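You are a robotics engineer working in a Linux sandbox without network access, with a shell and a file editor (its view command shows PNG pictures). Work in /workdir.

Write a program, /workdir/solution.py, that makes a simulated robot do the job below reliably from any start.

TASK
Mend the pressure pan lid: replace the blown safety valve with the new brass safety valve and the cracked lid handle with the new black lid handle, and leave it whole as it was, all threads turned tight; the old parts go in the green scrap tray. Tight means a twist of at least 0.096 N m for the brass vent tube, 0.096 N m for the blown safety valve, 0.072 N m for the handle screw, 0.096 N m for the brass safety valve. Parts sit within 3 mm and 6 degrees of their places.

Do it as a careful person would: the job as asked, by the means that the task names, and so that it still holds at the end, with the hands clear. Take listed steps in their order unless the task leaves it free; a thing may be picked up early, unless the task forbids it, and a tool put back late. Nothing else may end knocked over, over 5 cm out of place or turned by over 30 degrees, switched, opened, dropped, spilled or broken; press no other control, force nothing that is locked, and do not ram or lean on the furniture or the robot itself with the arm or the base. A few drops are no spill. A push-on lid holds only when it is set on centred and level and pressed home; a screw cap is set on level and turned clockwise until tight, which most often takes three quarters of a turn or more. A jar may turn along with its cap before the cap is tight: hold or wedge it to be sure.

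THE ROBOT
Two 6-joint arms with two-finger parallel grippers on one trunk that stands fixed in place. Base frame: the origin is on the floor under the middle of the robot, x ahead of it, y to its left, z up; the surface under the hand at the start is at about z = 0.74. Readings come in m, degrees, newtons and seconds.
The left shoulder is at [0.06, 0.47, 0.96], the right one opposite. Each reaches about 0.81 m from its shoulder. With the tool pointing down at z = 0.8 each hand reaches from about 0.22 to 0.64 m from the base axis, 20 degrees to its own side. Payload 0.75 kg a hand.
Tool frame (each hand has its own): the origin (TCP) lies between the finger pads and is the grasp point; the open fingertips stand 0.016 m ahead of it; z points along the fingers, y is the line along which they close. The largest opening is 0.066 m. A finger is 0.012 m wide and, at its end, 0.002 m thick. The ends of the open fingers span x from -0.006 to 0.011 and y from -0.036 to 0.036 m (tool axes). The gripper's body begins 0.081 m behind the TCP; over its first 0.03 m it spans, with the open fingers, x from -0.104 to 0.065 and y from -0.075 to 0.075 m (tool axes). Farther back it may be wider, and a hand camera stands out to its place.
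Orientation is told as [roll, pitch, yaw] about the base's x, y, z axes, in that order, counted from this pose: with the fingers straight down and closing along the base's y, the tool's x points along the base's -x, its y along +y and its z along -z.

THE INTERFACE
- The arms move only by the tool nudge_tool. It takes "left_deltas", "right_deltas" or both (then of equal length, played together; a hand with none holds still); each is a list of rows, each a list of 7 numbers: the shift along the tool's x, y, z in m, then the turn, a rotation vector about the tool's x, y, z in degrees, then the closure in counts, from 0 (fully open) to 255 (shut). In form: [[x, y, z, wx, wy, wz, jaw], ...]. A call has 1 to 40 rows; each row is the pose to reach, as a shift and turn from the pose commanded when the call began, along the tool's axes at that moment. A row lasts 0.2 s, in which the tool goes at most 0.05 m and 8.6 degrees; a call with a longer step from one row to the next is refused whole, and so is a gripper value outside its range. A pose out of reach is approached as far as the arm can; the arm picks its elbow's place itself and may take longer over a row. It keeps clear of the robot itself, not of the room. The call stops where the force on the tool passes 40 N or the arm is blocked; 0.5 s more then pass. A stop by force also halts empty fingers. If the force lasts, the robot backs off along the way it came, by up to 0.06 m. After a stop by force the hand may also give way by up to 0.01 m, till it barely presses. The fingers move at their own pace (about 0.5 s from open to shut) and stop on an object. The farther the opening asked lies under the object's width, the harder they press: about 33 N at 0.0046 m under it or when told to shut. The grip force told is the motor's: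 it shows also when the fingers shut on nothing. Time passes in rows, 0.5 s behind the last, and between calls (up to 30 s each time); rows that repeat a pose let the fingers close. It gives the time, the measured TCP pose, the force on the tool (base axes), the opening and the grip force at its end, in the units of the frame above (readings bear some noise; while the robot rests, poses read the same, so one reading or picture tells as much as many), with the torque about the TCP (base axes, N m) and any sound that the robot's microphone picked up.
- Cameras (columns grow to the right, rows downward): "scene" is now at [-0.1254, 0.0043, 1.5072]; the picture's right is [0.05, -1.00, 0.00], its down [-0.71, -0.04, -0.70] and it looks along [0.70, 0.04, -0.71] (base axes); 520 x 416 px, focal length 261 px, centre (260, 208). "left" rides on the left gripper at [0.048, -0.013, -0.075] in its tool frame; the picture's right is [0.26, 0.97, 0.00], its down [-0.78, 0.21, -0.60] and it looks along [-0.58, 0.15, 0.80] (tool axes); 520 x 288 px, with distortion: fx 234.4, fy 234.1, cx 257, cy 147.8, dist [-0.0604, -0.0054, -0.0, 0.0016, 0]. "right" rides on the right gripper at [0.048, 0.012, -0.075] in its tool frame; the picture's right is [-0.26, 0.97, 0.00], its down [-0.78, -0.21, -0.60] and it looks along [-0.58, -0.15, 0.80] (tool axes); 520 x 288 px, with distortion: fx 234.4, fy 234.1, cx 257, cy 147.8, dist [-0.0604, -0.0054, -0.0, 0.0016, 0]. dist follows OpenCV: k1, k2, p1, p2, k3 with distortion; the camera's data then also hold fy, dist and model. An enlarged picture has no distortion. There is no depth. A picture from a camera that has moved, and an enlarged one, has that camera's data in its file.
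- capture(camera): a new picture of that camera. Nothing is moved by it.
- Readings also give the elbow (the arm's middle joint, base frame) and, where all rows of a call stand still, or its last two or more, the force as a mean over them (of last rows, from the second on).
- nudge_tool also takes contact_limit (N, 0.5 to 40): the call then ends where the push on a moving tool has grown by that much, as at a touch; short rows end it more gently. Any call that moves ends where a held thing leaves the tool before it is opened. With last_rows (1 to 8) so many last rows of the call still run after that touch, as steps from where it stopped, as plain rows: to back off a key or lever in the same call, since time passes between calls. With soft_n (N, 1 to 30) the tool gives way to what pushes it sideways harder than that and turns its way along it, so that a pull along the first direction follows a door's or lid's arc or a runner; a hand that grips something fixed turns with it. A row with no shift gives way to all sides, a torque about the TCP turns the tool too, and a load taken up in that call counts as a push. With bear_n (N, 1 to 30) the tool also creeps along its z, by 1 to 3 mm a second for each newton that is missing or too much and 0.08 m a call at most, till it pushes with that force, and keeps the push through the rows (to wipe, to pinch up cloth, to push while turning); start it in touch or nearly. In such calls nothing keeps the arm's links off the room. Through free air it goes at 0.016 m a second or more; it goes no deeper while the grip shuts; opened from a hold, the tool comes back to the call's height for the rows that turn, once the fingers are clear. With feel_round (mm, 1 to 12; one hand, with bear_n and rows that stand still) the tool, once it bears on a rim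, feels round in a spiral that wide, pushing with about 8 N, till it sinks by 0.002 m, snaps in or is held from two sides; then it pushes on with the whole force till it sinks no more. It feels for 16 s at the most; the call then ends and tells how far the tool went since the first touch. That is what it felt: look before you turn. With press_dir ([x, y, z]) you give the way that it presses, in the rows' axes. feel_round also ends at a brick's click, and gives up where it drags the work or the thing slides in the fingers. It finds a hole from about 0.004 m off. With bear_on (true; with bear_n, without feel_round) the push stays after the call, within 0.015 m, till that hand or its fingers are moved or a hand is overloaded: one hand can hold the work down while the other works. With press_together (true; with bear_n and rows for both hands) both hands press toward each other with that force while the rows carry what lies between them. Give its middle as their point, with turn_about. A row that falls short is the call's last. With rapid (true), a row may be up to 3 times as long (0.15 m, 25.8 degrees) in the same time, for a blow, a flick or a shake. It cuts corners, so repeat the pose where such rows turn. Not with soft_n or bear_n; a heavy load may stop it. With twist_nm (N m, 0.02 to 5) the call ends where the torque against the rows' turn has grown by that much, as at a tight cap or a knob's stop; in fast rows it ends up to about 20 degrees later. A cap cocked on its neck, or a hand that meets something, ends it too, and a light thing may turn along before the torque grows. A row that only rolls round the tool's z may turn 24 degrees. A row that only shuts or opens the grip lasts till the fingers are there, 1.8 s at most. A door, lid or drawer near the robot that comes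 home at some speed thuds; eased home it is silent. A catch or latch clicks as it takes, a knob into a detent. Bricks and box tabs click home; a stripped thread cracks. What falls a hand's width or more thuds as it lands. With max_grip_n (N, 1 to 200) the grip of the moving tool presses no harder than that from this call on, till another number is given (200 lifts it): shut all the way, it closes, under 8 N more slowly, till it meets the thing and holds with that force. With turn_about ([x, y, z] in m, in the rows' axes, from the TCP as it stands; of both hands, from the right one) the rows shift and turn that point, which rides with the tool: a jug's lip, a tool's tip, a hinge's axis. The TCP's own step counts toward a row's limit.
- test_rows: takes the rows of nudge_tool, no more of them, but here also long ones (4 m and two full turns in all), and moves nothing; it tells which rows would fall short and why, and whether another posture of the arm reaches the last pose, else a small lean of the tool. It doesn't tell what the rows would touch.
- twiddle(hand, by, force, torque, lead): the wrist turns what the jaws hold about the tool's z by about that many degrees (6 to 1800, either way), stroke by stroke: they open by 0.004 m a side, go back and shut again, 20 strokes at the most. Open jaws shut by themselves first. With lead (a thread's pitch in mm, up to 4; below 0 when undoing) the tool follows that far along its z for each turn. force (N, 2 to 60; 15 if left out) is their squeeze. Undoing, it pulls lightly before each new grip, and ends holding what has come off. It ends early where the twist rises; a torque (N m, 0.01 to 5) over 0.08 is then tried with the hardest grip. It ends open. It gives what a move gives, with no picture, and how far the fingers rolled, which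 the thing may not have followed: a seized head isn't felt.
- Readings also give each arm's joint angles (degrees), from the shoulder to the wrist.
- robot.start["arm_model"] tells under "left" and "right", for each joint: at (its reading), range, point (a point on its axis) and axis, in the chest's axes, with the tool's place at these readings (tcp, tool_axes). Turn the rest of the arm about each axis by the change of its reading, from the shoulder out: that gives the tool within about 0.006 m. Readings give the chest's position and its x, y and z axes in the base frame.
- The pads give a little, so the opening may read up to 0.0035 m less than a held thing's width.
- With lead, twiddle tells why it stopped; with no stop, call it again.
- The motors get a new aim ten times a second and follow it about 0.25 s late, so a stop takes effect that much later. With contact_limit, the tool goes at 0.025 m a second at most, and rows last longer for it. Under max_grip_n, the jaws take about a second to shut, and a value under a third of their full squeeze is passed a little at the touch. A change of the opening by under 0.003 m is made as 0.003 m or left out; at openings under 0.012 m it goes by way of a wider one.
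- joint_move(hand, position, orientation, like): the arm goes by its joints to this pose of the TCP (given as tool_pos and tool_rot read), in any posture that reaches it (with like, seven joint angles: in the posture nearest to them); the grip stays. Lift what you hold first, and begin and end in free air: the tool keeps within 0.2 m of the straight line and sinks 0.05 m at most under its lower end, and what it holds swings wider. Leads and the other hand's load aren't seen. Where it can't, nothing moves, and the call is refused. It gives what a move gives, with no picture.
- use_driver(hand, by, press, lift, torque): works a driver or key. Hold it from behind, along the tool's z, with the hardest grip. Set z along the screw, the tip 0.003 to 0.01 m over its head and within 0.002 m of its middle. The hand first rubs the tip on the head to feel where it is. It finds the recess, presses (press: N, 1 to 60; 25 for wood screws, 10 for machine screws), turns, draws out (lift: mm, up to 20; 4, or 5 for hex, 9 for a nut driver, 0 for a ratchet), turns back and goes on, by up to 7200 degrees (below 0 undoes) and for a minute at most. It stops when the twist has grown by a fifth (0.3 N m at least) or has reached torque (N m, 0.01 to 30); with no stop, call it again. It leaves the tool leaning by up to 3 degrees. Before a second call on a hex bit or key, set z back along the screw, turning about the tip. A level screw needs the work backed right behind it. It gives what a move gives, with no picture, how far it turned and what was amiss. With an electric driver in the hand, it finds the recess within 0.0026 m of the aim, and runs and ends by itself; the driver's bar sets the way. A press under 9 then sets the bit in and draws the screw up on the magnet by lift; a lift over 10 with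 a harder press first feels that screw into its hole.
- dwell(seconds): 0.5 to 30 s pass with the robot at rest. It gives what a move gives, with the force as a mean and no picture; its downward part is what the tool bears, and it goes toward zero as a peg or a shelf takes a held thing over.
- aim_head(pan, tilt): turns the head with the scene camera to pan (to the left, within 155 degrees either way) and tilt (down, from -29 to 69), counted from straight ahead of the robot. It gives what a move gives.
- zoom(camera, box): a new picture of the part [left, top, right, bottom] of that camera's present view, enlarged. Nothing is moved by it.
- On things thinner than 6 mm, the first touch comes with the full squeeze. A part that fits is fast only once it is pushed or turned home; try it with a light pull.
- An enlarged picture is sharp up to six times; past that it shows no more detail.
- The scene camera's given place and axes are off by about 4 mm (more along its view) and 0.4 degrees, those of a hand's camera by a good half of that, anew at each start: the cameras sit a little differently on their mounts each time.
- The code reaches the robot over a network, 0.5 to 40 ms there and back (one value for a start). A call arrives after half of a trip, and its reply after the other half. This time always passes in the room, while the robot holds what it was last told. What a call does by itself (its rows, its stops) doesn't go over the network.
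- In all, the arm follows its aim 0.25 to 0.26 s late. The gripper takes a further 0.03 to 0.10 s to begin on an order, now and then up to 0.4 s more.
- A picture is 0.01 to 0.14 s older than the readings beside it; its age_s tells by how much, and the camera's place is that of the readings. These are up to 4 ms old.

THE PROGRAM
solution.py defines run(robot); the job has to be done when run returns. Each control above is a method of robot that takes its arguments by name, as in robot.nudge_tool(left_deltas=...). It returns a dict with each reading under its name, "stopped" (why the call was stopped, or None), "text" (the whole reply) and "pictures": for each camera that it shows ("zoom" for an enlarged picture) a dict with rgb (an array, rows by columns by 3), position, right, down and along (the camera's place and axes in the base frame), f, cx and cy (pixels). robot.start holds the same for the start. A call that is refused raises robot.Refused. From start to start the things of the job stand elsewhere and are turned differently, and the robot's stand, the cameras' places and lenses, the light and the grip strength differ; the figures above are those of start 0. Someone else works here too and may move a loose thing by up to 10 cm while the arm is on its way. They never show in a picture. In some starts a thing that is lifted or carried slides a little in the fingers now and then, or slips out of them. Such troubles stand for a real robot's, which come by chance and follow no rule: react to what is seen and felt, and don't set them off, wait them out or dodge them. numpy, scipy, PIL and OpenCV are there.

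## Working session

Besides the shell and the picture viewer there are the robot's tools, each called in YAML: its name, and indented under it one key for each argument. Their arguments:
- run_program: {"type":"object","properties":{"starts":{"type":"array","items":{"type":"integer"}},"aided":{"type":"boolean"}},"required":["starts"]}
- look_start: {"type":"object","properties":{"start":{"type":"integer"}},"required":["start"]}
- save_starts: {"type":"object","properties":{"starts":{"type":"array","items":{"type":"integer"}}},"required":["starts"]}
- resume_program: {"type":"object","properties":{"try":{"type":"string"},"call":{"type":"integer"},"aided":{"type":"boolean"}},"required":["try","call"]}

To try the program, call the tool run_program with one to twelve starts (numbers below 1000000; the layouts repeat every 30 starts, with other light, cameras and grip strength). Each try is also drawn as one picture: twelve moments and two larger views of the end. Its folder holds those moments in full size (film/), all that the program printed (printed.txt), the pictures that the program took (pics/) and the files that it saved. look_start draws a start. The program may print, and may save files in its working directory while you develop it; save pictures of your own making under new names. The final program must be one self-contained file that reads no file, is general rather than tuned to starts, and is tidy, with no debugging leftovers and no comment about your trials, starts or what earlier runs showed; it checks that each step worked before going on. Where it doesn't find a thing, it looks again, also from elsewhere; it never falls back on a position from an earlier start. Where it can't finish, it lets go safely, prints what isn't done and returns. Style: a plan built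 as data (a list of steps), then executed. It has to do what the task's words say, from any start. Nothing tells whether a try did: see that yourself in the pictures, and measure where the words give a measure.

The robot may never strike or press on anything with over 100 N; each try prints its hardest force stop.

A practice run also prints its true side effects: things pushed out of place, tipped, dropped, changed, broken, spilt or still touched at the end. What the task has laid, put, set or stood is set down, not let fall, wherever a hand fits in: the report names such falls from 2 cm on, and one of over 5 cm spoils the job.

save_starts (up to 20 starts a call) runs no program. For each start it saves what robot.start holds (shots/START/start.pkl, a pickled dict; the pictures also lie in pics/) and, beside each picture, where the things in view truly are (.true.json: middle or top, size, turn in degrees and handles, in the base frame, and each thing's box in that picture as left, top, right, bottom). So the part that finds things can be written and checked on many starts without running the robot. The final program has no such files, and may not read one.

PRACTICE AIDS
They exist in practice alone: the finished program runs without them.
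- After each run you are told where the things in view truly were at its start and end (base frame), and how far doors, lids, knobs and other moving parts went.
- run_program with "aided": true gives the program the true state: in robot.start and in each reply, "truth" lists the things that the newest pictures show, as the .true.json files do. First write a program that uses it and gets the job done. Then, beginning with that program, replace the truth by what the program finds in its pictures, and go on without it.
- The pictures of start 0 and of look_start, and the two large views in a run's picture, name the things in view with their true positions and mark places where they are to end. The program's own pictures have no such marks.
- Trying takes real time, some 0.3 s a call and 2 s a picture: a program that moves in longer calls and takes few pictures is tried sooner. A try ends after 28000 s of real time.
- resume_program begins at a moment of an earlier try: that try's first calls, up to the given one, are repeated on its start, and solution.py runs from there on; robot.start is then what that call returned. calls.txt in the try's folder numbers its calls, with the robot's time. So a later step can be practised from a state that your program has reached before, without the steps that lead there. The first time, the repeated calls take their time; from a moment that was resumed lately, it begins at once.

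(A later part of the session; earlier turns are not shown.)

run_program:
  starts: [0,1,2,3,4,5,7,8,9,10,11,16]
  aided: true

```text
start 0: the program crashed; ended at 733 s after 437 calls; force stops 0; side effects: handle screw is still touched; picture: runs/028_start0/film.png
truly, at the start (base frame, m): pressure pan lid middle [0.438, 0.129, 0.76], turned -87.0 degrees; black lid handle middle [0.442, 0.469, 0.773], turned -2.0 degrees; steel hand guard middle [0.442, 0.041, 0.801], turned -87.0 degrees; small whistle weight middle [0.437, 0.14, 0.802], turned -87.0 degrees; handle screw middle [0.441, 0.055, 0.785], turned -87.0 degrees; cracked lid handle middle [0.444, -0.003, 0.769], turned -87.0 degrees; scrap tray top [0.463, -0.25, 0.744], turned -79.0 degrees; green scrap tray middle [0.463, -0.25, 0.755], turned -79.0 degrees; cross screwdriver middle [0.437, 0.343, 0.759], turned -2.0 degrees; repair tray middle [0.44, 0.405, 0.76], turned -92.0 degrees
truly, at the end (base frame, m): pressure pan lid middle [0.396, 0.149, 0.76], turned -87.0 degrees; black lid handle middle [0.442, 0.469, 0.773], turned -2.0 degrees; steel hand guard middle [0.401, 0.06, 0.801], turned -87.0 degrees; small whistle weight middle [0.395, 0.16, 0.802], turned -87.0 degrees; handle screw middle [0.4, 0.074, 0.813], turned -83.0 degrees; handle screw middle [0.401, 0.05, 0.79], turned -50.0 degrees; cracked lid handle middle [0.402, 0.016, 0.769], turned -88.0 degrees; scrap tray top [0.463, -0.25, 0.744], turned -79.0 degrees; cross screwdriver middle [0.437, 0.343, 0.759], turned -2.0 degrees; green scrap tray middle [0.463, -0.25, 0.755], turned -79.0 degrees; repair tray middle [0.44, 0.405, 0.76], turned -92.0 degrees; pan lid leaflet middle [0.758,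 0.094, 0.873], turned -84.0 degrees
r k,v in job.link.now.items() if k not in('pictures','text','truth','arm_model')},
           ~~~~~~~~~~~~^^^^^^^^^^^^^^^^^^^^^^^^^^^^^^^^^^^^^^^^^^^^^^^^^^^^^^^^^^^^^^^^^^^^^^^^^^^^^^^^^^^^^^^^^^^^^^^^^^^^^^^^^^^^
        arms=[{n:getattr(a,n) for n in ARMF} for a in job.arms],
        ^^^^^^^^^^^^^^^^^^^^^^^^^^^^^^^^^^^^^^^^^^^^^^^^^^^^^^^^
        things={n:{k:(ref(v) if k in('holder','viewer') else v) for k,v in t.__dict__.items() if k not in('kind','post')} for n,t in job.things.items()},
        ^^^^^^^^^^^^^^^^^^^^^^^^^^^^^^^^^^^^^^^^^^^^^^^^^^^^^^^^^^^^^^^^^^^^^^^^^^^^^^^^^^^^^^^^^^^^^^^^^^^^^^^^^^^^^^^^^^^^^^^^^^^^^^^^^^^^^^^^^^^^^^^^^
        job={k:v for k,v in job.__dict__.items() if isinstance(v,(np.ndarray,float,int,str,tuple)) and k not in('arms','bases')}))
        ^^^^^^^^^^^^^^^^^^^^^^^^^^^^^^^^^^^^^^^^^^^^^^^^^^^^^^^^^^^^^^^^^^^^^^^^^^^^^^^^^^^^^^^^^^^^^^^^^^^^^^^^^^^^^^^^^^^^^^^^^^
_pickle.PicklingError: Can't pickle <class '<run_path>.Thing'>: import of module '<run_path>' failed

Traceback (most recent call last):
  File "solution.py", line 2176, in run
    finally: STATES['end']=state(job); dump()
                           ~~~~~^^^^^
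  File "solution.py", line 2082, in state
    return pickle.dumps(dict(call=N(),now={k:v for k,v in job.link.now.items() if k not in('pictures','text','truth','arm_model')},
           ~~~~~~~~~~~~^^^^^^^^^^^^^^^^^^^^^^^^^^^^^^^^^^^^^^^^^^^^^^^^^^^^^^^^^^^^^^^^^^^^^^^^^^^^^^^^^^^^^^^^^^^^^^^^^^^^^^^^^^^^
_pickle.PicklingError: Can't pickle <class '<run_path>.Thing'>: import of module '<run_path>' failed

start 1: the program crashed; ended at 871 s after 589 calls; force stops 0; side effects: handle screw is still touched; picture: runs/028_start1/film.png
truly, at the start (base frame, m): pressure pan lid middle [0.484, 0.082, 0.76], turned -119.0 degrees; black lid handle middle [0.471, 0.443, 0.773], turned 7.0 degrees; steel hand guard middle [0.441, 0.005, 0.801], turned -119.0 degrees; small whistle weight middle [0.489, 0.092, 0.802], turned -119.0 degrees; cracked lid handle middle [0.419, -0.034, 0.769], turned -119.0 degrees; scrap tray top [0.469, -0.243, 0.744], turned -87.0 degrees; green scrap tray middle [0.469, -0.243, 0.755], turned -87.0 degrees; cross screwdriver middle [0.486, 0.317, 0.759], turned 7.0 degrees
truly, at the end (base frame, m): pressure pan lid middle [0.432, 0.134, 0.76], turned -115.0 degrees; black lid handle middle [0.471, 0.443, 0.773], turned 7.0 degrees; steel hand guard middle [0.394, 0.055, 0.801], turned -117.0 degrees; small whistle weight middle [0.437, 0.145, 0.802], turned -115.0 degrees; handle screw middle [0.4, 0.069, 0.811], turned -133.0 degrees; handle screw middle [0.39, 0.045, 0.79], turned 99.0 degrees; cracked lid handle middle [0.375, 0.016, 0.769], turned -117.0 degrees; scrap tray top [0.469, -0.243, 0.744], turned -87.0 degrees; cross screwdriver middle [0.486, 0.317, 0.759], turned 7.0 degrees; repair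 tray middle [0.479, 0.379, 0.76], turned -83.0 degrees; green scrap tray middle [0.469, -0.243, 0.755], turned -87.0 degrees; pan lid leaflet middle [0.825, 0.055, 0.873], turned -89.0 degrees
r k,v in job.link.now.items() if k not in('pictures','text','truth','arm_model')},
           ~~~~~~~~~~~~^^^^^^^^^^^^^^^^^^^^^^^^^^^^^^^^^^^^^^^^^^^^^^^^^^^^^^^^^^^^^^^^^^^^^^^^^^^^^^^^^^^^^^^^^^^^^^^^^^^^^^^^^^^^
        arms=[{n:getattr(a,n) for n in ARMF} for a in job.arms],
        ^^^^^^^^^^^^^^^^^^^^^^^^^^^^^^^^^^^^^^^^^^^^^^^^^^^^^^^^
        things={n:{k:(ref(v) if k in('holder','viewer') else v) for k,v in t.__dict__.items() if k not in('kind','post')} for n,t in job.things.items()},
        ^^^^^^^^^^^^^^^^^^^^^^^^^^^^^^^^^^^^^^^^^^^^^^^^^^^^^^^^^^^^^^^^^^^^^^^^^^^^^^^^^^^^^^^^^^^^^^^^^^^^^^^^^^^^^^^^^^^^^^^^^^^^^^^^^^^^^^^^^^^^^^^^^
        job={k:v for k,v in job.__dict__.items() if isinstance(v,(np.ndarray,float,int,str,tuple)) and k not in('arms','bases')}))
        ^^^^^^^^^^^^^^^^^^^^^^^^^^^^^^^^^^^^^^^^^^^^^^^^^^^^^^^^^^^^^^^^^^^^^^^^^^^^^^^^^^^^^^^^^^^^^^^^^^^^^^^^^^^^^^^^^^^^^^^^^^
_pickle.PicklingError: Can't pickle <class '<run_path>.Thing'>: import of module '<run_path>' failed

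Traceback (most recent call last):
  File "solution.py", line 2176, in run
    finally: STATES['end']=state(job); dump()
                           ~~~~~^^^^^
  File "solution.py", line 2082, in state
    return pickle.dumps(dict(call=N(),now={k:v for k,v in job.link.now.items() if k not in('pictures','text','truth','arm_model')},
           ~~~~~~~~~~~~^^^^^^^^^^^^^^^^^^^^^^^^^^^^^^^^^^^^^^^^^^^^^^^^^^^^^^^^^^^^^^^^^^^^^^^^^^^^^^^^^^^^^^^^^^^^^^^^^^^^^^^^^^^^
_pickle.PicklingError: Can't pickle <class '<run_path>.Thing'>: import of module '<run_path>' failed

start 2: the program crashed; ended at 665 s after 406 calls; force stops 0; side effects: handle screw is still touched; picture: runs/028_start2/film.png
truly, at the start (base frame, m): pressure pan lid middle [0.449, 0.103, 0.76], turned -117.0 degrees; black lid handle middle [0.456, 0.473, 0.773], turned -3.0 degrees; steel hand guard middle [0.408, 0.025, 0.801], turned -117.0 degrees; small whistle weight middle [0.454, 0.114, 0.802], turned -117.0 degrees; brass safety valve middle [0.266, 0.32, 0.749], turned 134.0 degrees; handle screw middle [0.415, 0.037, 0.785], turned -117.0 degrees; handle screw middle [0.404, 0.016, 0.785], turned -117.0 degrees; blown safety valve middle [0.433, 0.073, 0.779], turned -117.0 degrees; cracked lid handle middle [0.388, -0.014, 0.769], turned -117.0 degrees; scrap tray top [0.442, -0.237, 0.744], turned -82.0 degrees; cross screwdriver middle [0.45, 0.346, 0.759], turned -3.0 degrees; repair tray middle [0.453, 0.408, 0.76], turned -93.0 degrees; green scrap tray middle [0.442, -0.237, 0.755], turned -82.0 degrees
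truly, at the end (base frame, m): pressure pan lid middle [0.42, 0.134, 0.76], turned -123.0 degrees; black lid handle middle [0.456, 0.473, 0.773], turned -3.0 degrees; steel hand guard middle [0.371, 0.061, 0.801], turned -123.0 degrees; small whistle weight middle [0.426, 0.144, 0.802], turned -123.0 degrees; brass safety valve middle [0.266, 0.32, 0.749], turned 134.0 degrees; handle screw middle [0.379, 0.072, 0.812], turned -155.0 degrees; handle screw middle [0.366, 0.052, 0.79], turned 107.0 degrees; cracked lid handle middle [0.347, 0.024, 0.769], turned -125.0 degrees; scrap tray top [0.442, -0.237, 0.744], turned -82.0 degrees; cross screwdriver middle [0.45, 0.346, 0.759], turned -3.0 degrees; green scrap tray middle [0.442, -0.237, 0.755], turned -82.0 degrees; repair tray middle [0.453, 0.408, 0.76], turned -93.0 degrees; pan lid leaflet middle [0.773, 0.088, 0.873], turned -93.0 degrees
r k,v in job.link.now.items() if k not in('pictures','text','truth','arm_model')},
           ~~~~~~~~~~~~^^^^^^^^^^^^^^^^^^^^^^^^^^^^^^^^^^^^^^^^^^^^^^^^^^^^^^^^^^^^^^^^^^^^^^^^^^^^^^^^^^^^^^^^^^^^^^^^^^^^^^^^^^^^
        arms=[{n:getattr(a,n) for n in ARMF} for a in job.arms],
        ^^^^^^^^^^^^^^^^^^^^^^^^^^^^^^^^^^^^^^^^^^^^^^^^^^^^^^^^
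        things={n:{k:(ref(v) if k in('holder','viewer') else v) for k,v in t.__dict__.items() if k not in('kind','post')} for n,t in job.things.items()},
        ^^^^^^^^^^^^^^^^^^^^^^^^^^^^^^^^^^^^^^^^^^^^^^^^^^^^^^^^^^^^^^^^^^^^^^^^^^^^^^^^^^^^^^^^^^^^^^^^^^^^^^^^^^^^^^^^^^^^^^^^^^^^^^^^^^^^^^^^^^^^^^^^^
        job={k:v for k,v in job.__dict__.items() if isinstance(v,(np.ndarray,float,int,str,tuple)) and k not in('arms','bases')}))
        ^^^^^^^^^^^^^^^^^^^^^^^^^^^^^^^^^^^^^^^^^^^^^^^^^^^^^^^^^^^^^^^^^^^^^^^^^^^^^^^^^^^^^^^^^^^^^^^^^^^^^^^^^^^^^^^^^^^^^^^^^^
_pickle.PicklingError: Can't pickle <class '<run_path>.Thing'>: import of module '<run_path>' failed

Traceback (most recent call last):
  File "solution.py", line 2176, in run
    finally: STATES['end']=state(job); dump()
                           ~~~~~^^^^^
  File "solution.py", line 2082, in state
    return pickle.dumps(dict(call=N(),now={k:v for k,v in job.link.now.items() if k not in('pictures','text','truth','arm_model')},
           ~~~~~~~~~~~~^^^^^^^^^^^^^^^^^^^^^^^^^^^^^^^^^^^^^^^^^^^^^^^^^^^^^^^^^^^^^^^^^^^^^^^^^^^^^^^^^^^^^^^^^^^^^^^^^^^^^^^^^^^^
_pickle.PicklingError: Can't pickle <class '<run_path>.Thing'>: import of module '<run_path>' failed

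start 3: the program crashed; ended at 642 s after 376 calls; force stops 0; side effects: handle screw is still touched; picture: runs/028_start3/film.png
truly, at the start (base frame, m): pressure pan lid middle [0.43, 0.115, 0.76], turned -57.0 degrees; black lid handle middle [0.455, 0.471, 0.773], turned -4.0 degrees; steel hand guard middle [0.478, 0.04, 0.801], turned -57.0 degrees; small whistle weight middle [0.424, 0.125, 0.802], turned -57.0 degrees; brass safety valve middle [0.409, 0.578, 0.749], turned 77.0 degrees; handle screw middle [0.47, 0.052, 0.785], turned -57.0 degrees; cracked lid handle middle [0.501, 0.003, 0.769], turned -57.0 degrees; scrap tray top [0.433, -0.207, 0.744], turned -91.0 degrees; cross screwdriver middle [0.446, 0.344, 0.759], turned -4.0 degrees; repair tray middle [0.45, 0.406, 0.76], turned -94.0 degrees; green scrap tray middle [0.433, -0.207, 0.755], turned -91.0 degrees; pan lid leaflet middle [0.749, 0.076, 0.873], turned -86.0 degrees
truly, at the end (base frame, m): pressure pan lid middle [0.369, 0.174, 0.76], turned -72.0 degrees; black lid handle middle [0.455, 0.471, 0.773], turned -4.0 degrees; steel hand guard middle [0.397, 0.09, 0.801], turned -71.0 degrees; small whistle weight middle [0.366, 0.185, 0.802], turned -72.0 degrees; handle screw middle [0.392, 0.103, 0.814], turned -67.0 degrees; handle screw middle [0.399, 0.08, 0.79], turned -76.0 degrees; cracked lid handle middle [0.408, 0.048, 0.769], turned -74.0 degrees; scrap tray top [0.433, -0.207, 0.744], turned -91.0 degrees; cross screwdriver middle [0.446, 0.344, 0.759], turned -4.0 degrees; green scrap tray middle [0.433, -0.207, 0.755], turned -91.0 degrees; repair tray middle [0.45, 0.406, 0.76], turned -94.0 degrees; pan lid leaflet middle [0.749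, 0.076, 0.873], turned -86.0 degrees
r k,v in job.link.now.items() if k not in('pictures','text','truth','arm_model')},
           ~~~~~~~~~~~~^^^^^^^^^^^^^^^^^^^^^^^^^^^^^^^^^^^^^^^^^^^^^^^^^^^^^^^^^^^^^^^^^^^^^^^^^^^^^^^^^^^^^^^^^^^^^^^^^^^^^^^^^^^^
        arms=[{n:getattr(a,n) for n in ARMF} for a in job.arms],
        ^^^^^^^^^^^^^^^^^^^^^^^^^^^^^^^^^^^^^^^^^^^^^^^^^^^^^^^^
        things={n:{k:(ref(v) if k in('holder','viewer') else v) for k,v in t.__dict__.items() if k not in('kind','post')} for n,t in job.things.items()},
        ^^^^^^^^^^^^^^^^^^^^^^^^^^^^^^^^^^^^^^^^^^^^^^^^^^^^^^^^^^^^^^^^^^^^^^^^^^^^^^^^^^^^^^^^^^^^^^^^^^^^^^^^^^^^^^^^^^^^^^^^^^^^^^^^^^^^^^^^^^^^^^^^^
        job={k:v for k,v in job.__dict__.items() if isinstance(v,(np.ndarray,float,int,str,tuple)) and k not in('arms','bases')}))
        ^^^^^^^^^^^^^^^^^^^^^^^^^^^^^^^^^^^^^^^^^^^^^^^^^^^^^^^^^^^^^^^^^^^^^^^^^^^^^^^^^^^^^^^^^^^^^^^^^^^^^^^^^^^^^^^^^^^^^^^^^^
_pickle.PicklingError: Can't pickle <class '<run_path>.Thing'>: import of module '<run_path>' failed

Traceback (most recent call last):
  File "solution.py", line 2176, in run
    finally: STATES['end']=state(job); dump()
                           ~~~~~^^^^^
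  File "solution.py", line 2082, in state
    return pickle.dumps(dict(call=N(),now={k:v for k,v in job.link.now.items() if k not in('pictures','text','truth','arm_model')},
           ~~~~~~~~~~~~^^^^^^^^^^^^^^^^^^^^^^^^^^^^^^^^^^^^^^^^^^^^^^^^^^^^^^^^^^^^^^^^^^^^^^^^^^^^^^^^^^^^^^^^^^^^^^^^^^^^^^^^^^^^
_pickle.PicklingError: Can't pickle <class '<run_path>.Thing'>: import of module '<run_path>' failed

start 4: the program crashed; ended at 693 s after 392 calls; force stops 0; side effects: handle screw is still touched; picture: runs/028_start4/film.png
truly, at the start (base frame, m): pressure pan lid middle [0.443, 0.066, 0.76], turned -122.0 degrees; black lid handle middle [0.512, 0.435, 0.773], turned 2.0 degrees; steel hand guard middle [0.396, -0.009, 0.801], turned -122.0 degrees; small whistle weight middle [0.449, 0.076, 0.802], turned -122.0 degrees; brass safety valve middle [0.37, 0.379, 0.753], turned -92.0 degrees; handle screw middle [0.403, 0.003, 0.785], turned -122.0 degrees; handle screw middle [0.391, -0.017, 0.785], turned -122.0 degrees; cracked lid handle middle [0.373, -0.046, 0.769], turned -122.0 degrees; scrap tray top [0.53, -0.251, 0.744], turned -89.0 degrees; green scrap tray middle [0.53, -0.251, 0.755], turned -89.0 degrees; cross screwdriver middle [0.517, 0.308, 0.759], turned 2.0 degrees
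truly, at the end (base frame, m): pressure pan lid middle [0.408, 0.117, 0.76], turned -110.0 degrees; black lid handle middle [0.512, 0.435, 0.773], turned 2.0 degrees; steel hand guard middle [0.377, 0.034, 0.801], turned -113.0 degrees; small whistle weight middle [0.412, 0.128, 0.802], turned -110.0 degrees; handle screw middle [0.383, 0.047, 0.812], turned 168.0 degrees; handle screw middle [0.374, 0.025, 0.79], turned -165.0 degrees; cracked lid handle middle [0.361, -0.007, 0.769], turned -113.0 degrees; scrap tray top [0.53, -0.251, 0.744], turned -89.0 degrees; cross screwdriver middle [0.517, 0.308, 0.759], turned 2.0 degrees; green scrap tray middle [0.53, -0.251, 0.755], turned -89.0 degrees; repair tray middle [0.514, 0.37, 0.76], turned -88.0 degrees; pan lid leaflet middle [0.814, -0.001, 0.873], turned -86.0 degrees
r k,v in job.link.now.items() if k not in('pictures','text','truth','arm_model')},
           ~~~~~~~~~~~~^^^^^^^^^^^^^^^^^^^^^^^^^^^^^^^^^^^^^^^^^^^^^^^^^^^^^^^^^^^^^^^^^^^^^^^^^^^^^^^^^^^^^^^^^^^^^^^^^^^^^^^^^^^^
        arms=[{n:getattr(a,n) for n in ARMF} for a in job.arms],
        ^^^^^^^^^^^^^^^^^^^^^^^^^^^^^^^^^^^^^^^^^^^^^^^^^^^^^^^^
        things={n:{k:(ref(v) if k in('holder','viewer') else v) for k,v in t.__dict__.items() if k not in('kind','post')} for n,t in job.things.items()},
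        ^^^^^^^^^^^^^^^^^^^^^^^^^^^^^^^^^^^^^^^^^^^^^^^^^^^^^^^^^^^^^^^^^^^^^^^^^^^^^^^^^^^^^^^^^^^^^^^^^^^^^^^^^^^^^^^^^^^^^^^^^^^^^^^^^^^^^^^^^^^^^^^^^
        job={k:v for k,v in job.__dict__.items() if isinstance(v,(np.ndarray,float,int,str,tuple)) and k not in('arms','bases')}))
        ^^^^^^^^^^^^^^^^^^^^^^^^^^^^^^^^^^^^^^^^^^^^^^^^^^^^^^^^^^^^^^^^^^^^^^^^^^^^^^^^^^^^^^^^^^^^^^^^^^^^^^^^^^^^^^^^^^^^^^^^^^
_pickle.PicklingError: Can't pickle <class '<run_path>.Thing'>: import of module '<run_path>' failed

Traceback (most recent call last):
  File "solution.py", line 2176, in run
    finally: STATES['end']=state(job); dump()
                           ~~~~~^^^^^
  File "solution.py", line 2082, in state
    return pickle.dumps(dict(call=N(),now={k:v for k,v in job.link.now.items() if k not in('pictures','text','truth','arm_model')},
           ~~~~~~~~~~~~^^^^^^^^^^^^^^^^^^^^^^^^^^^^^^^^^^^^^^^^^^^^^^^^^^^^^^^^^^^^^^^^^^^^^^^^^^^^^^^^^^^^^^^^^^^^^^^^^^^^^^^^^^^^
_pickle.PicklingError: Can't pickle <class '<run_path>.Thing'>: import of module '<run_path>' failed

start 5: the program crashed; ended at 644 s after 395 calls; force stops 0; side effects: handle screw is still touched; picture: runs/028_start5/film.png
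truly, at the start (base frame, m): pressure pan lid middle [0.421, 0.212, 0.76], turned -87.0 degrees; black lid handle middle [0.46, 0.572, 0.773], turned -2.0 degrees; steel hand guard middle [0.425, 0.124, 0.801], turned -87.0 degrees; brass vent tube middle [0.42, 0.224, 0.787], turned -87.0 degrees; small whistle weight middle [0.42, 0.224, 0.802], turned -87.0 degrees; brass safety valve middle [0.311, 0.43, 0.753], turned -100.0 degrees; handle screw middle [0.424, 0.138, 0.785], turned -87.0 degrees; handle screw middle [0.425, 0.114, 0.785], turned -87.0 degrees; blown safety valve middle [0.422, 0.178, 0.779], turned -87.0 degrees; cracked lid handle middle [0.427, 0.08, 0.769], turned -87.0 degrees; scrap tray top [0.437, -0.151, 0.744], turned -87.0 degrees; green scrap tray middle [0.437, -0.151, 0.755], turned -87.0 degrees; cross screwdriver middle [0.456, 0.445, 0.759], turned -2.0 degrees; repair tray middle [0.458, 0.507, 0.76], turned -92.0 degrees
truly, at the end (base frame, m): pressure pan lid middle [0.42, 0.21, 0.76], turned -84.0 degrees; black lid handle middle [0.46, 0.572, 0.773], turned -2.0 degrees; steel hand guard middle [0.429, 0.122, 0.801], turned -86.0 degrees; small whistle weight middle [0.419, 0.221, 0.802], turned -84.0 degrees; brass safety valve middle [0.311, 0.43, 0.753], turned -100.0 degrees; handle screw middle [0.428, 0.136, 0.812], turned -111.0 degrees; handle screw middle [0.43, 0.112, 0.79], turned -165.0 degrees; cracked lid handle middle [0.434, 0.078, 0.769], turned -85.0 degrees; scrap tray top [0.437, -0.151, 0.744], turned -87.0 degrees; green scrap tray middle [0.437, -0.151, 0.755], turned -87.0 degrees; cross screwdriver middle [0.456, 0.445, 0.759], turned -2.0 degrees; pan lid leaflet middle [0.782, 0.138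, 0.873], turned -95.0 degrees; repair tray middle [0.458, 0.507, 0.76], turned -92.0 degrees
r k,v in job.link.now.items() if k not in('pictures','text','truth','arm_model')},
           ~~~~~~~~~~~~^^^^^^^^^^^^^^^^^^^^^^^^^^^^^^^^^^^^^^^^^^^^^^^^^^^^^^^^^^^^^^^^^^^^^^^^^^^^^^^^^^^^^^^^^^^^^^^^^^^^^^^^^^^^
        arms=[{n:getattr(a,n) for n in ARMF} for a in job.arms],
        ^^^^^^^^^^^^^^^^^^^^^^^^^^^^^^^^^^^^^^^^^^^^^^^^^^^^^^^^
        things={n:{k:(ref(v) if k in('holder','viewer') else v) for k,v in t.__dict__.items() if k not in('kind','post')} for n,t in job.things.items()},
        ^^^^^^^^^^^^^^^^^^^^^^^^^^^^^^^^^^^^^^^^^^^^^^^^^^^^^^^^^^^^^^^^^^^^^^^^^^^^^^^^^^^^^^^^^^^^^^^^^^^^^^^^^^^^^^^^^^^^^^^^^^^^^^^^^^^^^^^^^^^^^^^^^
        job={k:v for k,v in job.__dict__.items() if isinstance(v,(np.ndarray,float,int,str,tuple)) and k not in('arms','bases')}))
        ^^^^^^^^^^^^^^^^^^^^^^^^^^^^^^^^^^^^^^^^^^^^^^^^^^^^^^^^^^^^^^^^^^^^^^^^^^^^^^^^^^^^^^^^^^^^^^^^^^^^^^^^^^^^^^^^^^^^^^^^^^
_pickle.PicklingError: Can't pickle <class '<run_path>.Thing'>: import of module '<run_path>' failed

Traceback (most recent call last):
  File "solution.py", line 2176, in run
    finally: STATES['end']=state(job); dump()
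                           ~~~~~^^^^^
  File "solution.py", line 2082, in state
    return pickle.dumps(dict(call=N(),now={k:v for k,v in job.link.now.items() if k not in('pictures','text','truth','arm_model')},
           ~~~~~~~~~~~~^^^^^^^^^^^^^^^^^^^^^^^^^^^^^^^^^^^^^^^^^^^^^^^^^^^^^^^^^^^^^^^^^^^^^^^^^^^^^^^^^^^^^^^^^^^^^^^^^^^^^^^^^^^^
_pickle.PicklingError: Can't pickle <class '<run_path>.Thing'>: import of module '<run_path>' failed

start 7: the program crashed; ended at 730 s after 449 calls; force stops 0; side effects: handle screw is still touched; picture: runs/028_start7/film.png
truly, at the start (base frame, m): pressure pan lid middle [0.421, 0.051, 0.76], turned -119.0 degrees; black lid handle middle [0.399, 0.408, 0.773], turned 0.0 degrees; steel hand guard middle [0.378, -0.026, 0.801], turned -119.0 degrees; small whistle weight middle [0.426, 0.061, 0.802], turned -119.0 degrees; brass safety valve middle [0.404, 0.475, 0.749], turned -7.0 degrees; handle screw middle [0.385, -0.014, 0.785], turned -119.0 degrees; handle screw middle [0.373, -0.035, 0.785], turned -119.0 degrees; cracked lid handle middle [0.357, -0.065, 0.769], turned -119.0 degrees; scrap tray top [0.425, -0.293, 0.744], turned -90.0 degrees; green scrap tray middle [0.425, -0.293, 0.755], turned -90.0 degrees; cross screwdriver middle [0.399, 0.281, 0.759], turned 0.0 degrees; repair tray middle [0.399, 0.343, 0.76], turned -90.0 degrees
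truly, at the end (base frame, m): pressure pan lid middle [0.4, 0.094, 0.76], turned -130.0 degrees; black lid handle middle [0.399, 0.408, 0.773], turned 0.0 degrees; steel hand guard middle [0.344, 0.026, 0.801], turned -133.0 degrees; handle screw middle [0.353, 0.037, 0.811], turned -157.0 degrees; handle screw middle [0.337, 0.018, 0.79], turned 92.0 degrees; cracked lid handle middle [0.314, -0.006, 0.769], turned -133.0 degrees; scrap tray top [0.425, -0.293, 0.744], turned -90.0 degrees; cross screwdriver middle [0.399, 0.281, 0.759], turned 0.0 degrees; repair tray middle [0.399, 0.343, 0.76], turned -90.0 degrees; green scrap tray middle [0.425, -0.293, 0.755], turned -90.0 degrees; pan lid leaflet middle [0.728, 0.012, 0.873], turned -90.0 degrees
r k,v in job.link.now.items() if k not in('pictures','text','truth','arm_model')},
           ~~~~~~~~~~~~^^^^^^^^^^^^^^^^^^^^^^^^^^^^^^^^^^^^^^^^^^^^^^^^^^^^^^^^^^^^^^^^^^^^^^^^^^^^^^^^^^^^^^^^^^^^^^^^^^^^^^^^^^^^
        arms=[{n:getattr(a,n) for n in ARMF} for a in job.arms],
        ^^^^^^^^^^^^^^^^^^^^^^^^^^^^^^^^^^^^^^^^^^^^^^^^^^^^^^^^
        things={n:{k:(ref(v) if k in('holder','viewer') else v) for k,v in t.__dict__.items() if k not in('kind','post')} for n,t in job.things.items()},
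        ^^^^^^^^^^^^^^^^^^^^^^^^^^^^^^^^^^^^^^^^^^^^^^^^^^^^^^^^^^^^^^^^^^^^^^^^^^^^^^^^^^^^^^^^^^^^^^^^^^^^^^^^^^^^^^^^^^^^^^^^^^^^^^^^^^^^^^^^^^^^^^^^^
        job={k:v for k,v in job.__dict__.items() if isinstance(v,(np.ndarray,float,int,str,tuple)) and k not in('arms','bases')}))
        ^^^^^^^^^^^^^^^^^^^^^^^^^^^^^^^^^^^^^^^^^^^^^^^^^^^^^^^^^^^^^^^^^^^^^^^^^^^^^^^^^^^^^^^^^^^^^^^^^^^^^^^^^^^^^^^^^^^^^^^^^^
_pickle.PicklingError: Can't pickle <class '<run_path>.Thing'>: import of module '<run_path>' failed

Traceback (most recent call last):
  File "solution.py", line 2176, in run
    finally: STATES['end']=state(job); dump()
                           ~~~~~^^^^^
  File "solution.py", line 2082, in state
    return pickle.dumps(dict(call=N(),now={k:v for k,v in job.link.now.items() if k not in('pictures','text','truth','arm_model')},
           ~~~~~~~~~~~~^^^^^^^^^^^^^^^^^^^^^^^^^^^^^^^^^^^^^^^^^^^^^^^^^^^^^^^^^^^^^^^^^^^^^^^^^^^^^^^^^^^^^^^^^^^^^^^^^^^^^^^^^^^^
_pickle.PicklingError: Can't pickle <class '<run_path>.Thing'>: import of module '<run_path>' failed

start 8: the program ran to its end; ended at 667 s after 479 calls; force stops 0; side effects: none; picture: runs/028_start8/film.png
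truly, at the start (base frame, m): pressure pan lid middle [0.406, 0.211, 0.76], turned -65.0 degrees; black lid handle middle [0.442, 0.571, 0.773], turned 6.0 degrees; steel hand guard middle [0.443, 0.131, 0.801], turned -65.0 degrees; brass vent tube middle [0.401, 0.222, 0.787], turned -65.0 degrees; small whistle weight middle [0.401, 0.222, 0.802], turned -65.0 degrees; brass safety valve middle [0.464, 0.425, 0.758], turned -126.0 degrees; handle screw middle [0.438, 0.144, 0.785], turned -65.0 degrees; handle screw middle [0.448, 0.122, 0.785], turned -65.0 degrees; blown safety valve middle [0.421, 0.18, 0.779], turned -65.0 degrees; cracked lid handle middle [0.462, 0.091, 0.769], turned -65.0 degrees; scrap tray top [0.472, -0.132, 0.744], turned -90.0 degrees; green scrap tray middle [0.472, -0.132, 0.755], turned -90.0 degrees; cross screwdriver middle [0.454, 0.444, 0.759], turned 5.0 degrees; repair tray middle [0.449, 0.506, 0.76], turned -85.0 degrees
truly, at the end (base frame, m): pressure pan lid middle [0.406, 0.211, 0.76], turned -65.0 degrees; black lid handle middle [0.442, 0.571, 0.773], turned 6.0 degrees; steel hand guard middle [0.443, 0.131, 0.801], turned -65.0 degrees; small whistle weight middle [0.401, 0.222, 0.802], turned -65.0 degrees; cracked lid handle middle [0.462, 0.091, 0.769], turned -65.0 degrees; scrap tray top [0.472, -0.132, 0.744], turned -90.0 degrees; repair tray middle [0.449, 0.506, 0.76], turned -85.0 degrees; cross screwdriver middle [0.454, 0.444, 0.759], turned 5.0 degrees
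Setback in 'find the things': the new valve is nowhere to be seen
Setback in 'find the things': the new valve is nowhere to be seen
Setback in 'find the things': the new valve is nowhere to be seen
Setback in 'find the things': the new valve is nowhere to be seen
Setback in 'find the things': the new valve is nowhere to be seen
Setback in 'find the things': the new valve is nowhere to be seen
left: ['find the things'] real 670

start 9: the program crashed; ended at 690 s after 437 calls; force stops 0; side effects: handle screw is still touched; picture: runs/028_start9/film.png
truly, at the start (base frame, m): pressure pan lid middle [0.471, 0.181, 0.76], turned -70.0 degrees; black lid handle middle [0.499, 0.513, 0.773], turned -1.0 degrees; steel hand guard middle [0.502, 0.098, 0.801], turned -70.0 degrees; brass vent tube middle [0.467, 0.192, 0.787], turned -70.0 degrees; small whistle weight middle [0.467, 0.192, 0.802], turned -70.0 degrees; brass safety valve middle [0.447, 0.574, 0.749], turned 134.0 degrees; blown safety valve middle [0.483, 0.149, 0.779], turned -70.0 degrees; cracked lid handle middle [0.517, 0.057, 0.769], turned -70.0 degrees; scrap tray top [0.487, -0.151, 0.744], turned -90.0 degrees; green scrap tray middle [0.487, -0.151, 0.755], turned -90.0 degrees; cross screwdriver middle [0.498, 0.386, 0.759], turned -1.0 degrees; repair tray middle [0.499, 0.448, 0.76], turned -91.0 degrees
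truly, at the end (base frame, m): pressure pan lid middle [0.416, 0.19, 0.76], turned -86.0 degrees; black lid handle middle [0.499, 0.513, 0.773], turned -1.0 degrees; steel hand guard middle [0.422, 0.102, 0.801], turned -89.0 degrees; small whistle weight middle [0.415, 0.201, 0.802], turned -86.0 degrees; handle screw middle [0.419, 0.117, 0.811], turned -151.0 degrees; handle screw middle [0.423, 0.092, 0.79], turned 115.0 degrees; cracked lid handle middle [0.422, 0.058, 0.769], turned -90.0 degrees; scrap tray top [0.487, -0.151, 0.744], turned -90.0 degrees; green scrap tray middle [0.487, -0.151, 0.755], turned -90.0 degrees; cross screwdriver middle [0.498, 0.386, 0.759], turned -1.0 degrees; repair tray middle [0.499, 0.448, 0.76], turned -91.0 degrees; pan lid leaflet middle [0.808, 0.135, 0.873], turned -100.0 degrees
r k,v in job.link.now.items() if k not in('pictures','text','truth','arm_model')},
           ~~~~~~~~~~~~^^^^^^^^^^^^^^^^^^^^^^^^^^^^^^^^^^^^^^^^^^^^^^^^^^^^^^^^^^^^^^^^^^^^^^^^^^^^^^^^^^^^^^^^^^^^^^^^^^^^^^^^^^^^
        arms=[{n:getattr(a,n) for n in ARMF} for a in job.arms],
        ^^^^^^^^^^^^^^^^^^^^^^^^^^^^^^^^^^^^^^^^^^^^^^^^^^^^^^^^
        things={n:{k:(ref(v) if k in('holder','viewer') else v) for k,v in t.__dict__.items() if k not in('kind','post')} for n,t in job.things.items()},
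        ^^^^^^^^^^^^^^^^^^^^^^^^^^^^^^^^^^^^^^^^^^^^^^^^^^^^^^^^^^^^^^^^^^^^^^^^^^^^^^^^^^^^^^^^^^^^^^^^^^^^^^^^^^^^^^^^^^^^^^^^^^^^^^^^^^^^^^^^^^^^^^^^^
        job={k:v for k,v in job.__dict__.items() if isinstance(v,(np.ndarray,float,int,str,tuple)) and k not in('arms','bases')}))
        ^^^^^^^^^^^^^^^^^^^^^^^^^^^^^^^^^^^^^^^^^^^^^^^^^^^^^^^^^^^^^^^^^^^^^^^^^^^^^^^^^^^^^^^^^^^^^^^^^^^^^^^^^^^^^^^^^^^^^^^^^^
_pickle.PicklingError: Can't pickle <class '<run_path>.Thing'>: import of module '<run_path>' failed

Traceback (most recent call last):
  File "solution.py", line 2176, in run
    finally: STATES['end']=state(job); dump()
                           ~~~~~^^^^^
  File "solution.py", line 2082, in state
    return pickle.dumps(dict(call=N(),now={k:v for k,v in job.link.now.items() if k not in('pictures','text','truth','arm_model')},
           ~~~~~~~~~~~~^^^^^^^^^^^^^^^^^^^^^^^^^^^^^^^^^^^^^^^^^^^^^^^^^^^^^^^^^^^^^^^^^^^^^^^^^^^^^^^^^^^^^^^^^^^^^^^^^^^^^^^^^^^^
_pickle.PicklingError: Can't pickle <class '<run_path>.Thing'>: import of module '<run_path>' failed

start 10: the program crashed; ended at 685 s after 415 calls; force stops 0; side effects: handle screw is still touched; picture: runs/028_start10/film.png
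truly, at the start (base frame, m): pressure pan lid middle [0.497, 0.13, 0.76], turned -92.0 degrees; black lid handle middle [0.423, 0.472, 0.773], turned 6.0 degrees; steel hand guard middle [0.494, 0.041, 0.801], turned -92.0 degrees; small whistle weight middle [0.498, 0.141, 0.802], turned -92.0 degrees; brass safety valve middle [0.272, 0.395, 0.762], turned -60.0 degrees; cracked lid handle middle [0.493, -0.003, 0.769], turned -92.0 degrees; scrap tray top [0.466, -0.228, 0.744], turned -91.0 degrees; green scrap tray middle [0.466, -0.228, 0.755], turned -91.0 degrees; cross screwdriver middle [0.436, 0.345, 0.759], turned 6.0 degrees; repair tray middle [0.429, 0.407, 0.76], turned -84.0 degrees
truly, at the end (base frame, m): pressure pan lid middle [0.427, 0.168, 0.76], turned -105.0 degrees; black lid handle middle [0.423, 0.472, 0.773], turned 6.0 degrees; steel hand guard middle [0.404, 0.083, 0.801], turned -105.0 degrees; small whistle weight middle [0.43, 0.179, 0.802], turned -105.0 degrees; handle screw middle [0.407, 0.097, 0.814], turned -115.0 degrees; handle screw middle [0.402, 0.073, 0.79], turned -176.0 degrees; cracked lid handle middle [0.394, 0.041, 0.769], turned -104.0 degrees; scrap tray top [0.466, -0.228, 0.744], turned -91.0 degrees; cross screwdriver middle [0.436, 0.345, 0.759], turned 6.0 degrees; repair tray middle [0.429, 0.407, 0.76], turned -84.0 degrees; green scrap tray middle [0.466, -0.228, 0.755], turned -91.0 degrees; pan lid leaflet middle [0.765, 0.07, 0.873], turned -89.0 degrees
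r k,v in job.link.now.items() if k not in('pictures','text','truth','arm_model')},
           ~~~~~~~~~~~~^^^^^^^^^^^^^^^^^^^^^^^^^^^^^^^^^^^^^^^^^^^^^^^^^^^^^^^^^^^^^^^^^^^^^^^^^^^^^^^^^^^^^^^^^^^^^^^^^^^^^^^^^^^^
        arms=[{n:getattr(a,n) for n in ARMF} for a in job.arms],
        ^^^^^^^^^^^^^^^^^^^^^^^^^^^^^^^^^^^^^^^^^^^^^^^^^^^^^^^^
        things={n:{k:(ref(v) if k in('holder','viewer') else v) for k,v in t.__dict__.items() if k not in('kind','post')} for n,t in job.things.items()},
        ^^^^^^^^^^^^^^^^^^^^^^^^^^^^^^^^^^^^^^^^^^^^^^^^^^^^^^^^^^^^^^^^^^^^^^^^^^^^^^^^^^^^^^^^^^^^^^^^^^^^^^^^^^^^^^^^^^^^^^^^^^^^^^^^^^^^^^^^^^^^^^^^^
        job={k:v for k,v in job.__dict__.items() if isinstance(v,(np.ndarray,float,int,str,tuple)) and k not in('arms','bases')}))
        ^^^^^^^^^^^^^^^^^^^^^^^^^^^^^^^^^^^^^^^^^^^^^^^^^^^^^^^^^^^^^^^^^^^^^^^^^^^^^^^^^^^^^^^^^^^^^^^^^^^^^^^^^^^^^^^^^^^^^^^^^^
_pickle.PicklingError: Can't pickle <class '<run_path>.Thing'>: import of module '<run_path>' failed

Traceback (most recent call last):
  File "solution.py", line 2176, in run
    finally: STATES['end']=state(job); dump()
                           ~~~~~^^^^^
  File "solution.py", line 2082, in state
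    return pickle.dumps(dict(call=N(),now={k:v for k,v in job.link.now.items() if k not in('pictures','text','truth','arm_model')},
           ~~~~~~~~~~~~^^^^^^^^^^^^^^^^^^^^^^^^^^^^^^^^^^^^^^^^^^^^^^^^^^^^^^^^^^^^^^^^^^^^^^^^^^^^^^^^^^^^^^^^^^^^^^^^^^^^^^^^^^^^
_pickle.PicklingError: Can't pickle <class '<run_path>.Thing'>: import of module '<run_path>' failed

start 11: the program crashed; ended at 667 s after 388 calls; force stops 0; side effects: handle screw is still touched; picture: runs/028_start11/film.png
truly, at the start (base frame, m): pressure pan lid middle [0.473, 0.154, 0.76], turned -97.0 degrees; black lid handle middle [0.539, 0.519, 0.773], turned 1.0 degrees; steel hand guard middle [0.463, 0.066, 0.801], turned -97.0 degrees; small whistle weight middle [0.475, 0.166, 0.802], turned -97.0 degrees; cracked lid handle middle [0.458, 0.023, 0.769], turned -97.0 degrees; scrap tray top [0.545, -0.19, 0.744], turned -90.0 degrees; green scrap tray middle [0.545, -0.19, 0.755], turned -90.0 degrees
truly, at the end (base frame, m): pressure pan lid middle [0.461, 0.181, 0.76], turned -109.0 degrees; black lid handle middle [0.539, 0.519, 0.773], turned 1.0 degrees; steel hand guard middle [0.43, 0.098, 0.801], turned -111.0 degrees; small whistle weight middle [0.465, 0.192, 0.802], turned -109.0 degrees; handle screw middle [0.433, 0.112, 0.811], turned -31.0 degrees; handle screw middle [0.428, 0.088, 0.79], turned 139.0 degrees; cracked lid handle middle [0.416, 0.057, 0.769], turned -110.0 degrees; scrap tray top [0.545, -0.19, 0.744], turned -90.0 degrees; cross screwdriver middle [0.542, 0.392, 0.759], turned 1.0 degrees; green scrap tray middle [0.545, -0.19, 0.755], turned -90.0 degrees; repair tray middle [0.541, 0.454, 0.76], turned -89.0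 degrees; pan lid leaflet middle [0.855, 0.107, 0.873], turned -84.0 degrees
r k,v in job.link.now.items() if k not in('pictures','text','truth','arm_model')},
           ~~~~~~~~~~~~^^^^^^^^^^^^^^^^^^^^^^^^^^^^^^^^^^^^^^^^^^^^^^^^^^^^^^^^^^^^^^^^^^^^^^^^^^^^^^^^^^^^^^^^^^^^^^^^^^^^^^^^^^^^
        arms=[{n:getattr(a,n) for n in ARMF} for a in job.arms],
        ^^^^^^^^^^^^^^^^^^^^^^^^^^^^^^^^^^^^^^^^^^^^^^^^^^^^^^^^
        things={n:{k:(ref(v) if k in('holder','viewer') else v) for k,v in t.__dict__.items() if k not in('kind','post')} for n,t in job.things.items()},
        ^^^^^^^^^^^^^^^^^^^^^^^^^^^^^^^^^^^^^^^^^^^^^^^^^^^^^^^^^^^^^^^^^^^^^^^^^^^^^^^^^^^^^^^^^^^^^^^^^^^^^^^^^^^^^^^^^^^^^^^^^^^^^^^^^^^^^^^^^^^^^^^^^
        job={k:v for k,v in job.__dict__.items() if isinstance(v,(np.ndarray,float,int,str,tuple)) and k not in('arms','bases')}))
        ^^^^^^^^^^^^^^^^^^^^^^^^^^^^^^^^^^^^^^^^^^^^^^^^^^^^^^^^^^^^^^^^^^^^^^^^^^^^^^^^^^^^^^^^^^^^^^^^^^^^^^^^^^^^^^^^^^^^^^^^^^
_pickle.PicklingError: Can't pickle <class '<run_path>.Thing'>: import of module '<run_path>' failed

Traceback (most recent call last):
  File "solution.py", line 2176, in run
    finally: STATES['end']=state(job); dump()
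                           ~~~~~^^^^^
  File "solution.py", line 2082, in state
    return pickle.dumps(dict(call=N(),now={k:v for k,v in job.link.now.items() if k not in('pictures','text','truth','arm_model')},
           ~~~~~~~~~~~~^^^^^^^^^^^^^^^^^^^^^^^^^^^^^^^^^^^^^^^^^^^^^^^^^^^^^^^^^^^^^^^^^^^^^^^^^^^^^^^^^^^^^^^^^^^^^^^^^^^^^^^^^^^^
_pickle.PicklingError: Can't pickle <class '<run_path>.Thing'>: import of module '<run_path>' failed

start 16: the program crashed; ended at 639 s after 364 calls; force stops 0; side effects: handle screw is still touched; picture: runs/028_start16/film.png
truly, at the start (base frame, m): pressure pan lid middle [0.476, 0.149, 0.76], turned -102.0 degrees; black lid handle middle [0.437, 0.525, 0.773], turned -2.0 degrees; steel hand guard middle [0.458, 0.063, 0.801], turned -102.0 degrees; small whistle weight middle [0.478, 0.161, 0.802], turned -102.0 degrees; brass safety valve middle [0.316, 0.197, 0.749], turned -22.0 degrees; cracked lid handle middle [0.449, 0.02, 0.769], turned -102.0 degrees; scrap tray top [0.475, -0.191, 0.744], turned -91.0 degrees; green scrap tray middle [0.475, -0.191, 0.755], turned -91.0 degrees; cross screwdriver middle [0.432, 0.398, 0.759], turned -2.0 degrees
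truly, at the end (base frame, m): pressure pan lid middle [0.437, 0.167, 0.76], turned -118.0 degrees; black lid handle middle [0.437, 0.525, 0.773], turned -2.0 degrees; steel hand guard middle [0.394, 0.089, 0.801], turned -121.0 degrees; small whistle weight middle [0.442, 0.177, 0.802], turned -118.0 degrees; brass safety valve middle [0.316, 0.197, 0.749], turned -22.0 degrees; handle screw middle [0.399, 0.102, 0.812], turned -132.0 degrees; handle screw middle [0.39, 0.08, 0.79], turned 124.0 degrees; cracked lid handle middle [0.374, 0.051, 0.769], turned -119.0 degrees; scrap tray top [0.475, -0.191, 0.744], turned -91.0 degrees; cross screwdriver middle [0.432, 0.398, 0.759], turned -2.0 degrees; green scrap tray middle [0.475, -0.191, 0.755], turned -91.0 degrees; pan lid leaflet middle [0.761, 0.108, 0.873], turned -88.0 degrees; repair tray middle [0.435, 0.46, 0.76], turned -92.0 degrees
r k,v in job.link.now.items() if k not in('pictures','text','truth','arm_model')},
           ~~~~~~~~~~~~^^^^^^^^^^^^^^^^^^^^^^^^^^^^^^^^^^^^^^^^^^^^^^^^^^^^^^^^^^^^^^^^^^^^^^^^^^^^^^^^^^^^^^^^^^^^^^^^^^^^^^^^^^^^
        arms=[{n:getattr(a,n) for n in ARMF} for a in job.arms],
        ^^^^^^^^^^^^^^^^^^^^^^^^^^^^^^^^^^^^^^^^^^^^^^^^^^^^^^^^
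        things={n:{k:(ref(v) if k in('holder','viewer') else v) for k,v in t.__dict__.items() if k not in('kind','post')} for n,t in job.things.items()},
        ^^^^^^^^^^^^^^^^^^^^^^^^^^^^^^^^^^^^^^^^^^^^^^^^^^^^^^^^^^^^^^^^^^^^^^^^^^^^^^^^^^^^^^^^^^^^^^^^^^^^^^^^^^^^^^^^^^^^^^^^^^^^^^^^^^^^^^^^^^^^^^^^^
        job={k:v for k,v in job.__dict__.items() if isinstance(v,(np.ndarray,float,int,str,tuple)) and k not in('arms','bases')}))
        ^^^^^^^^^^^^^^^^^^^^^^^^^^^^^^^^^^^^^^^^^^^^^^^^^^^^^^^^^^^^^^^^^^^^^^^^^^^^^^^^^^^^^^^^^^^^^^^^^^^^^^^^^^^^^^^^^^^^^^^^^^
_pickle.PicklingError: Can't pickle <class '<run_path>.Thing'>: import of module '<run_path>' failed

Traceback (most recent call last):
  File "solution.py", line 2176, in run
    finally: STATES['end']=state(job); dump()
                           ~~~~~^^^^^
  File "solution.py", line 2082, in state
    return pickle.dumps(dict(call=N(),now={k:v for k,v in job.link.now.items() if k not in('pictures','text','truth','arm_model')},
           ~~~~~~~~~~~~^^^^^^^^^^^^^^^^^^^^^^^^^^^^^^^^^^^^^^^^^^^^^^^^^^^^^^^^^^^^^^^^^^^^^^^^^^^^^^^^^^^^^^^^^^^^^^^^^^^^^^^^^^^^
_pickle.PicklingError: Can't pickle <class '<run_path>.Thing'>: import of module '<run_path>' failed
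```

```bash
cd /workdir && for s in 0 1 2 3 4 5 7 9 10 11 16; do echo "== $s"; grep -E "STEP|>>>|STOP|identify|follows" runs/028_start$s/log.txt | grep -v Traceback | sed -E 's/\[[0-9. ]{60,}\]//; s/ +/ /g; s/STEP ([0-9]+) [a-z ]+ t /S\1 t/; s/ real / r/' | cut -c1-150 | tr '\n' '|'; echo; done
```

```text
== 0
#0 S0 t0.0 r0|#44 identify new valve [505.6 539.5 751.5] True [507.8 550.9 749.7] t2 None TRUE 502 551 749 y-84 t0|#44 S1 t50.9 r94|#73 S2 t86.8 r148|#181 STOPPED stopped in row 34 (left hand): the held thing left the tool; the commanded pose is now the measured one|#204 STOPPED stopped in row 35 (left hand): the held thing left the tool; the commanded pose is now the measured one|#250 S3 t408.8 r721|#409 S4 t696.6 r1289|#435 follows False [0.64, 0.39]|
== 1
#0 S0 t0.0 r0|#45 identify new valve [529.5 562.5 751.5] True [526.6 574.8 749.6] t0 None TRUE 530 556 749 y106 t0|#45 S1 t53.9 r97|#76 S2 t98.8 r168|#335 S3 t478.0 r960|#563 S4 t834.7 r1659|#587 follows False [0.66, 0.54]|
== 2
#0 S0 t0.0 r0|#44 identify new valve [264.2 314.3 751.5] True [265.4 323.1 749.6] t0 None TRUE 266 320 749 y134 t0|#44 S1 t51.1 r95|#72 S2 t88.7 r158|#185 S3 t315.2 r642|#387 S4 t636.0 r1279|#404 follows False [0.58, 0.54]|
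== 3
#0 S0 t0.0 r0|#44 identify new valve [421.9 576.2 751. ] True [410.3 578.5 749. ] t89 None TRUE 409 578 749 y77 t90|#44 S1 t49.5 r84|#70 S2 t83.3 r150|#231 S3 t363.7 r670|#353 S4 t615.9 r1154|#374 follows False [0.62, 0.17]|
== 4
#0 S0 t0.0 r0|#45 identify new valve [356.7 378. 763.5] True [373.2 379.1 755.8] t45 repair tray TRUE 370 379 753 y-92 t44|#45 S1 t52.4 r97|#71 S2 t116.4 r247|#157 STOPPED stopped in row 6 (left hand): the held thing left the tool; the commanded pose is now the measured one|#209 S3 t376.5 r705|#371 S4 t661.1 r1284|#390 follows False [0.63, 0.51]|
== 5
#0 S0 t0.0 r0|#46 identify new valve [308. 437.2 755.5] True [308.5 433.1 754.4] t1 repair tray TRUE 311 430 753 y-100 t0|#46 S1 t49.0 r95|#51 S2 t58.6 r105|#209 S3 t326.5 r630|#367 S4 t614.1 r1221|#393 follows False [0.64, 0.22]|
== 7
#0 S0 t0.0 r0|#44 identify new valve [397.6 462.7 751.5] True [407. 470.9 749.7] t2 None TRUE 404 475 749 y-7 t0|#44 S1 t51.2 r84|#74 S2 t95.9 r153|#239 S3 t380.1 r704|#429 S4 t698.9 r1323|#447 follows False [0.4, 0.41]|
== 9
#0 S0 t0.0 r0|#47 identify new valve [438.9 568.5 751. ] True [445. 577.1 749. ] t90 None TRUE 447 574 749 y134 t90|#47 S1 t50.2 r82|#71 S2 t84.2 r153|#235 S3 t359.1 r660|#417 S4 t668.5 r1368|#435 follows False [0.71, 0.59]|
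== 10
#0 S0 t0.0 r0|#46 identify new valve [276.9 399.3 753.5] True [270.8 395.6 759.8] t2 repair tray TRUE 272 395 762 y-60 t0|#46 S1 t51.9 r97|#73 S2 t91.2 r165|#254 S3 t395.8 r729|#391 S4 t657.2 r1218|#413 follows False [0.78, 0.63]|
== 11
#0 S0 t0.0 r0|#44 identify new valve [580.3 604.6 751.5] True [562.7 617.6 749.7] t2 None TRUE 572 607 749 y93 t0|#44 S1 t52.7 r95|#74 S2 t106.3 r171|#194 S3 t339.7 r717|#363 S4 t639.1 r1358|#386 follows False [0.57, 0.53]|
== 16
#0 S0 t0.0 r0|#44 identify new valve [309.6 193.5 751.5] True [316.6 198.6 749.6] t0 None TRUE 316 197 749 y-22 t0|#44 S1 t50.1 r91|#80 S2 t98.1 r158|#192 S3 t332.2 r601|#333 S4 t597.7 r1141|#362 follows False [0.69, 0.6]|
```

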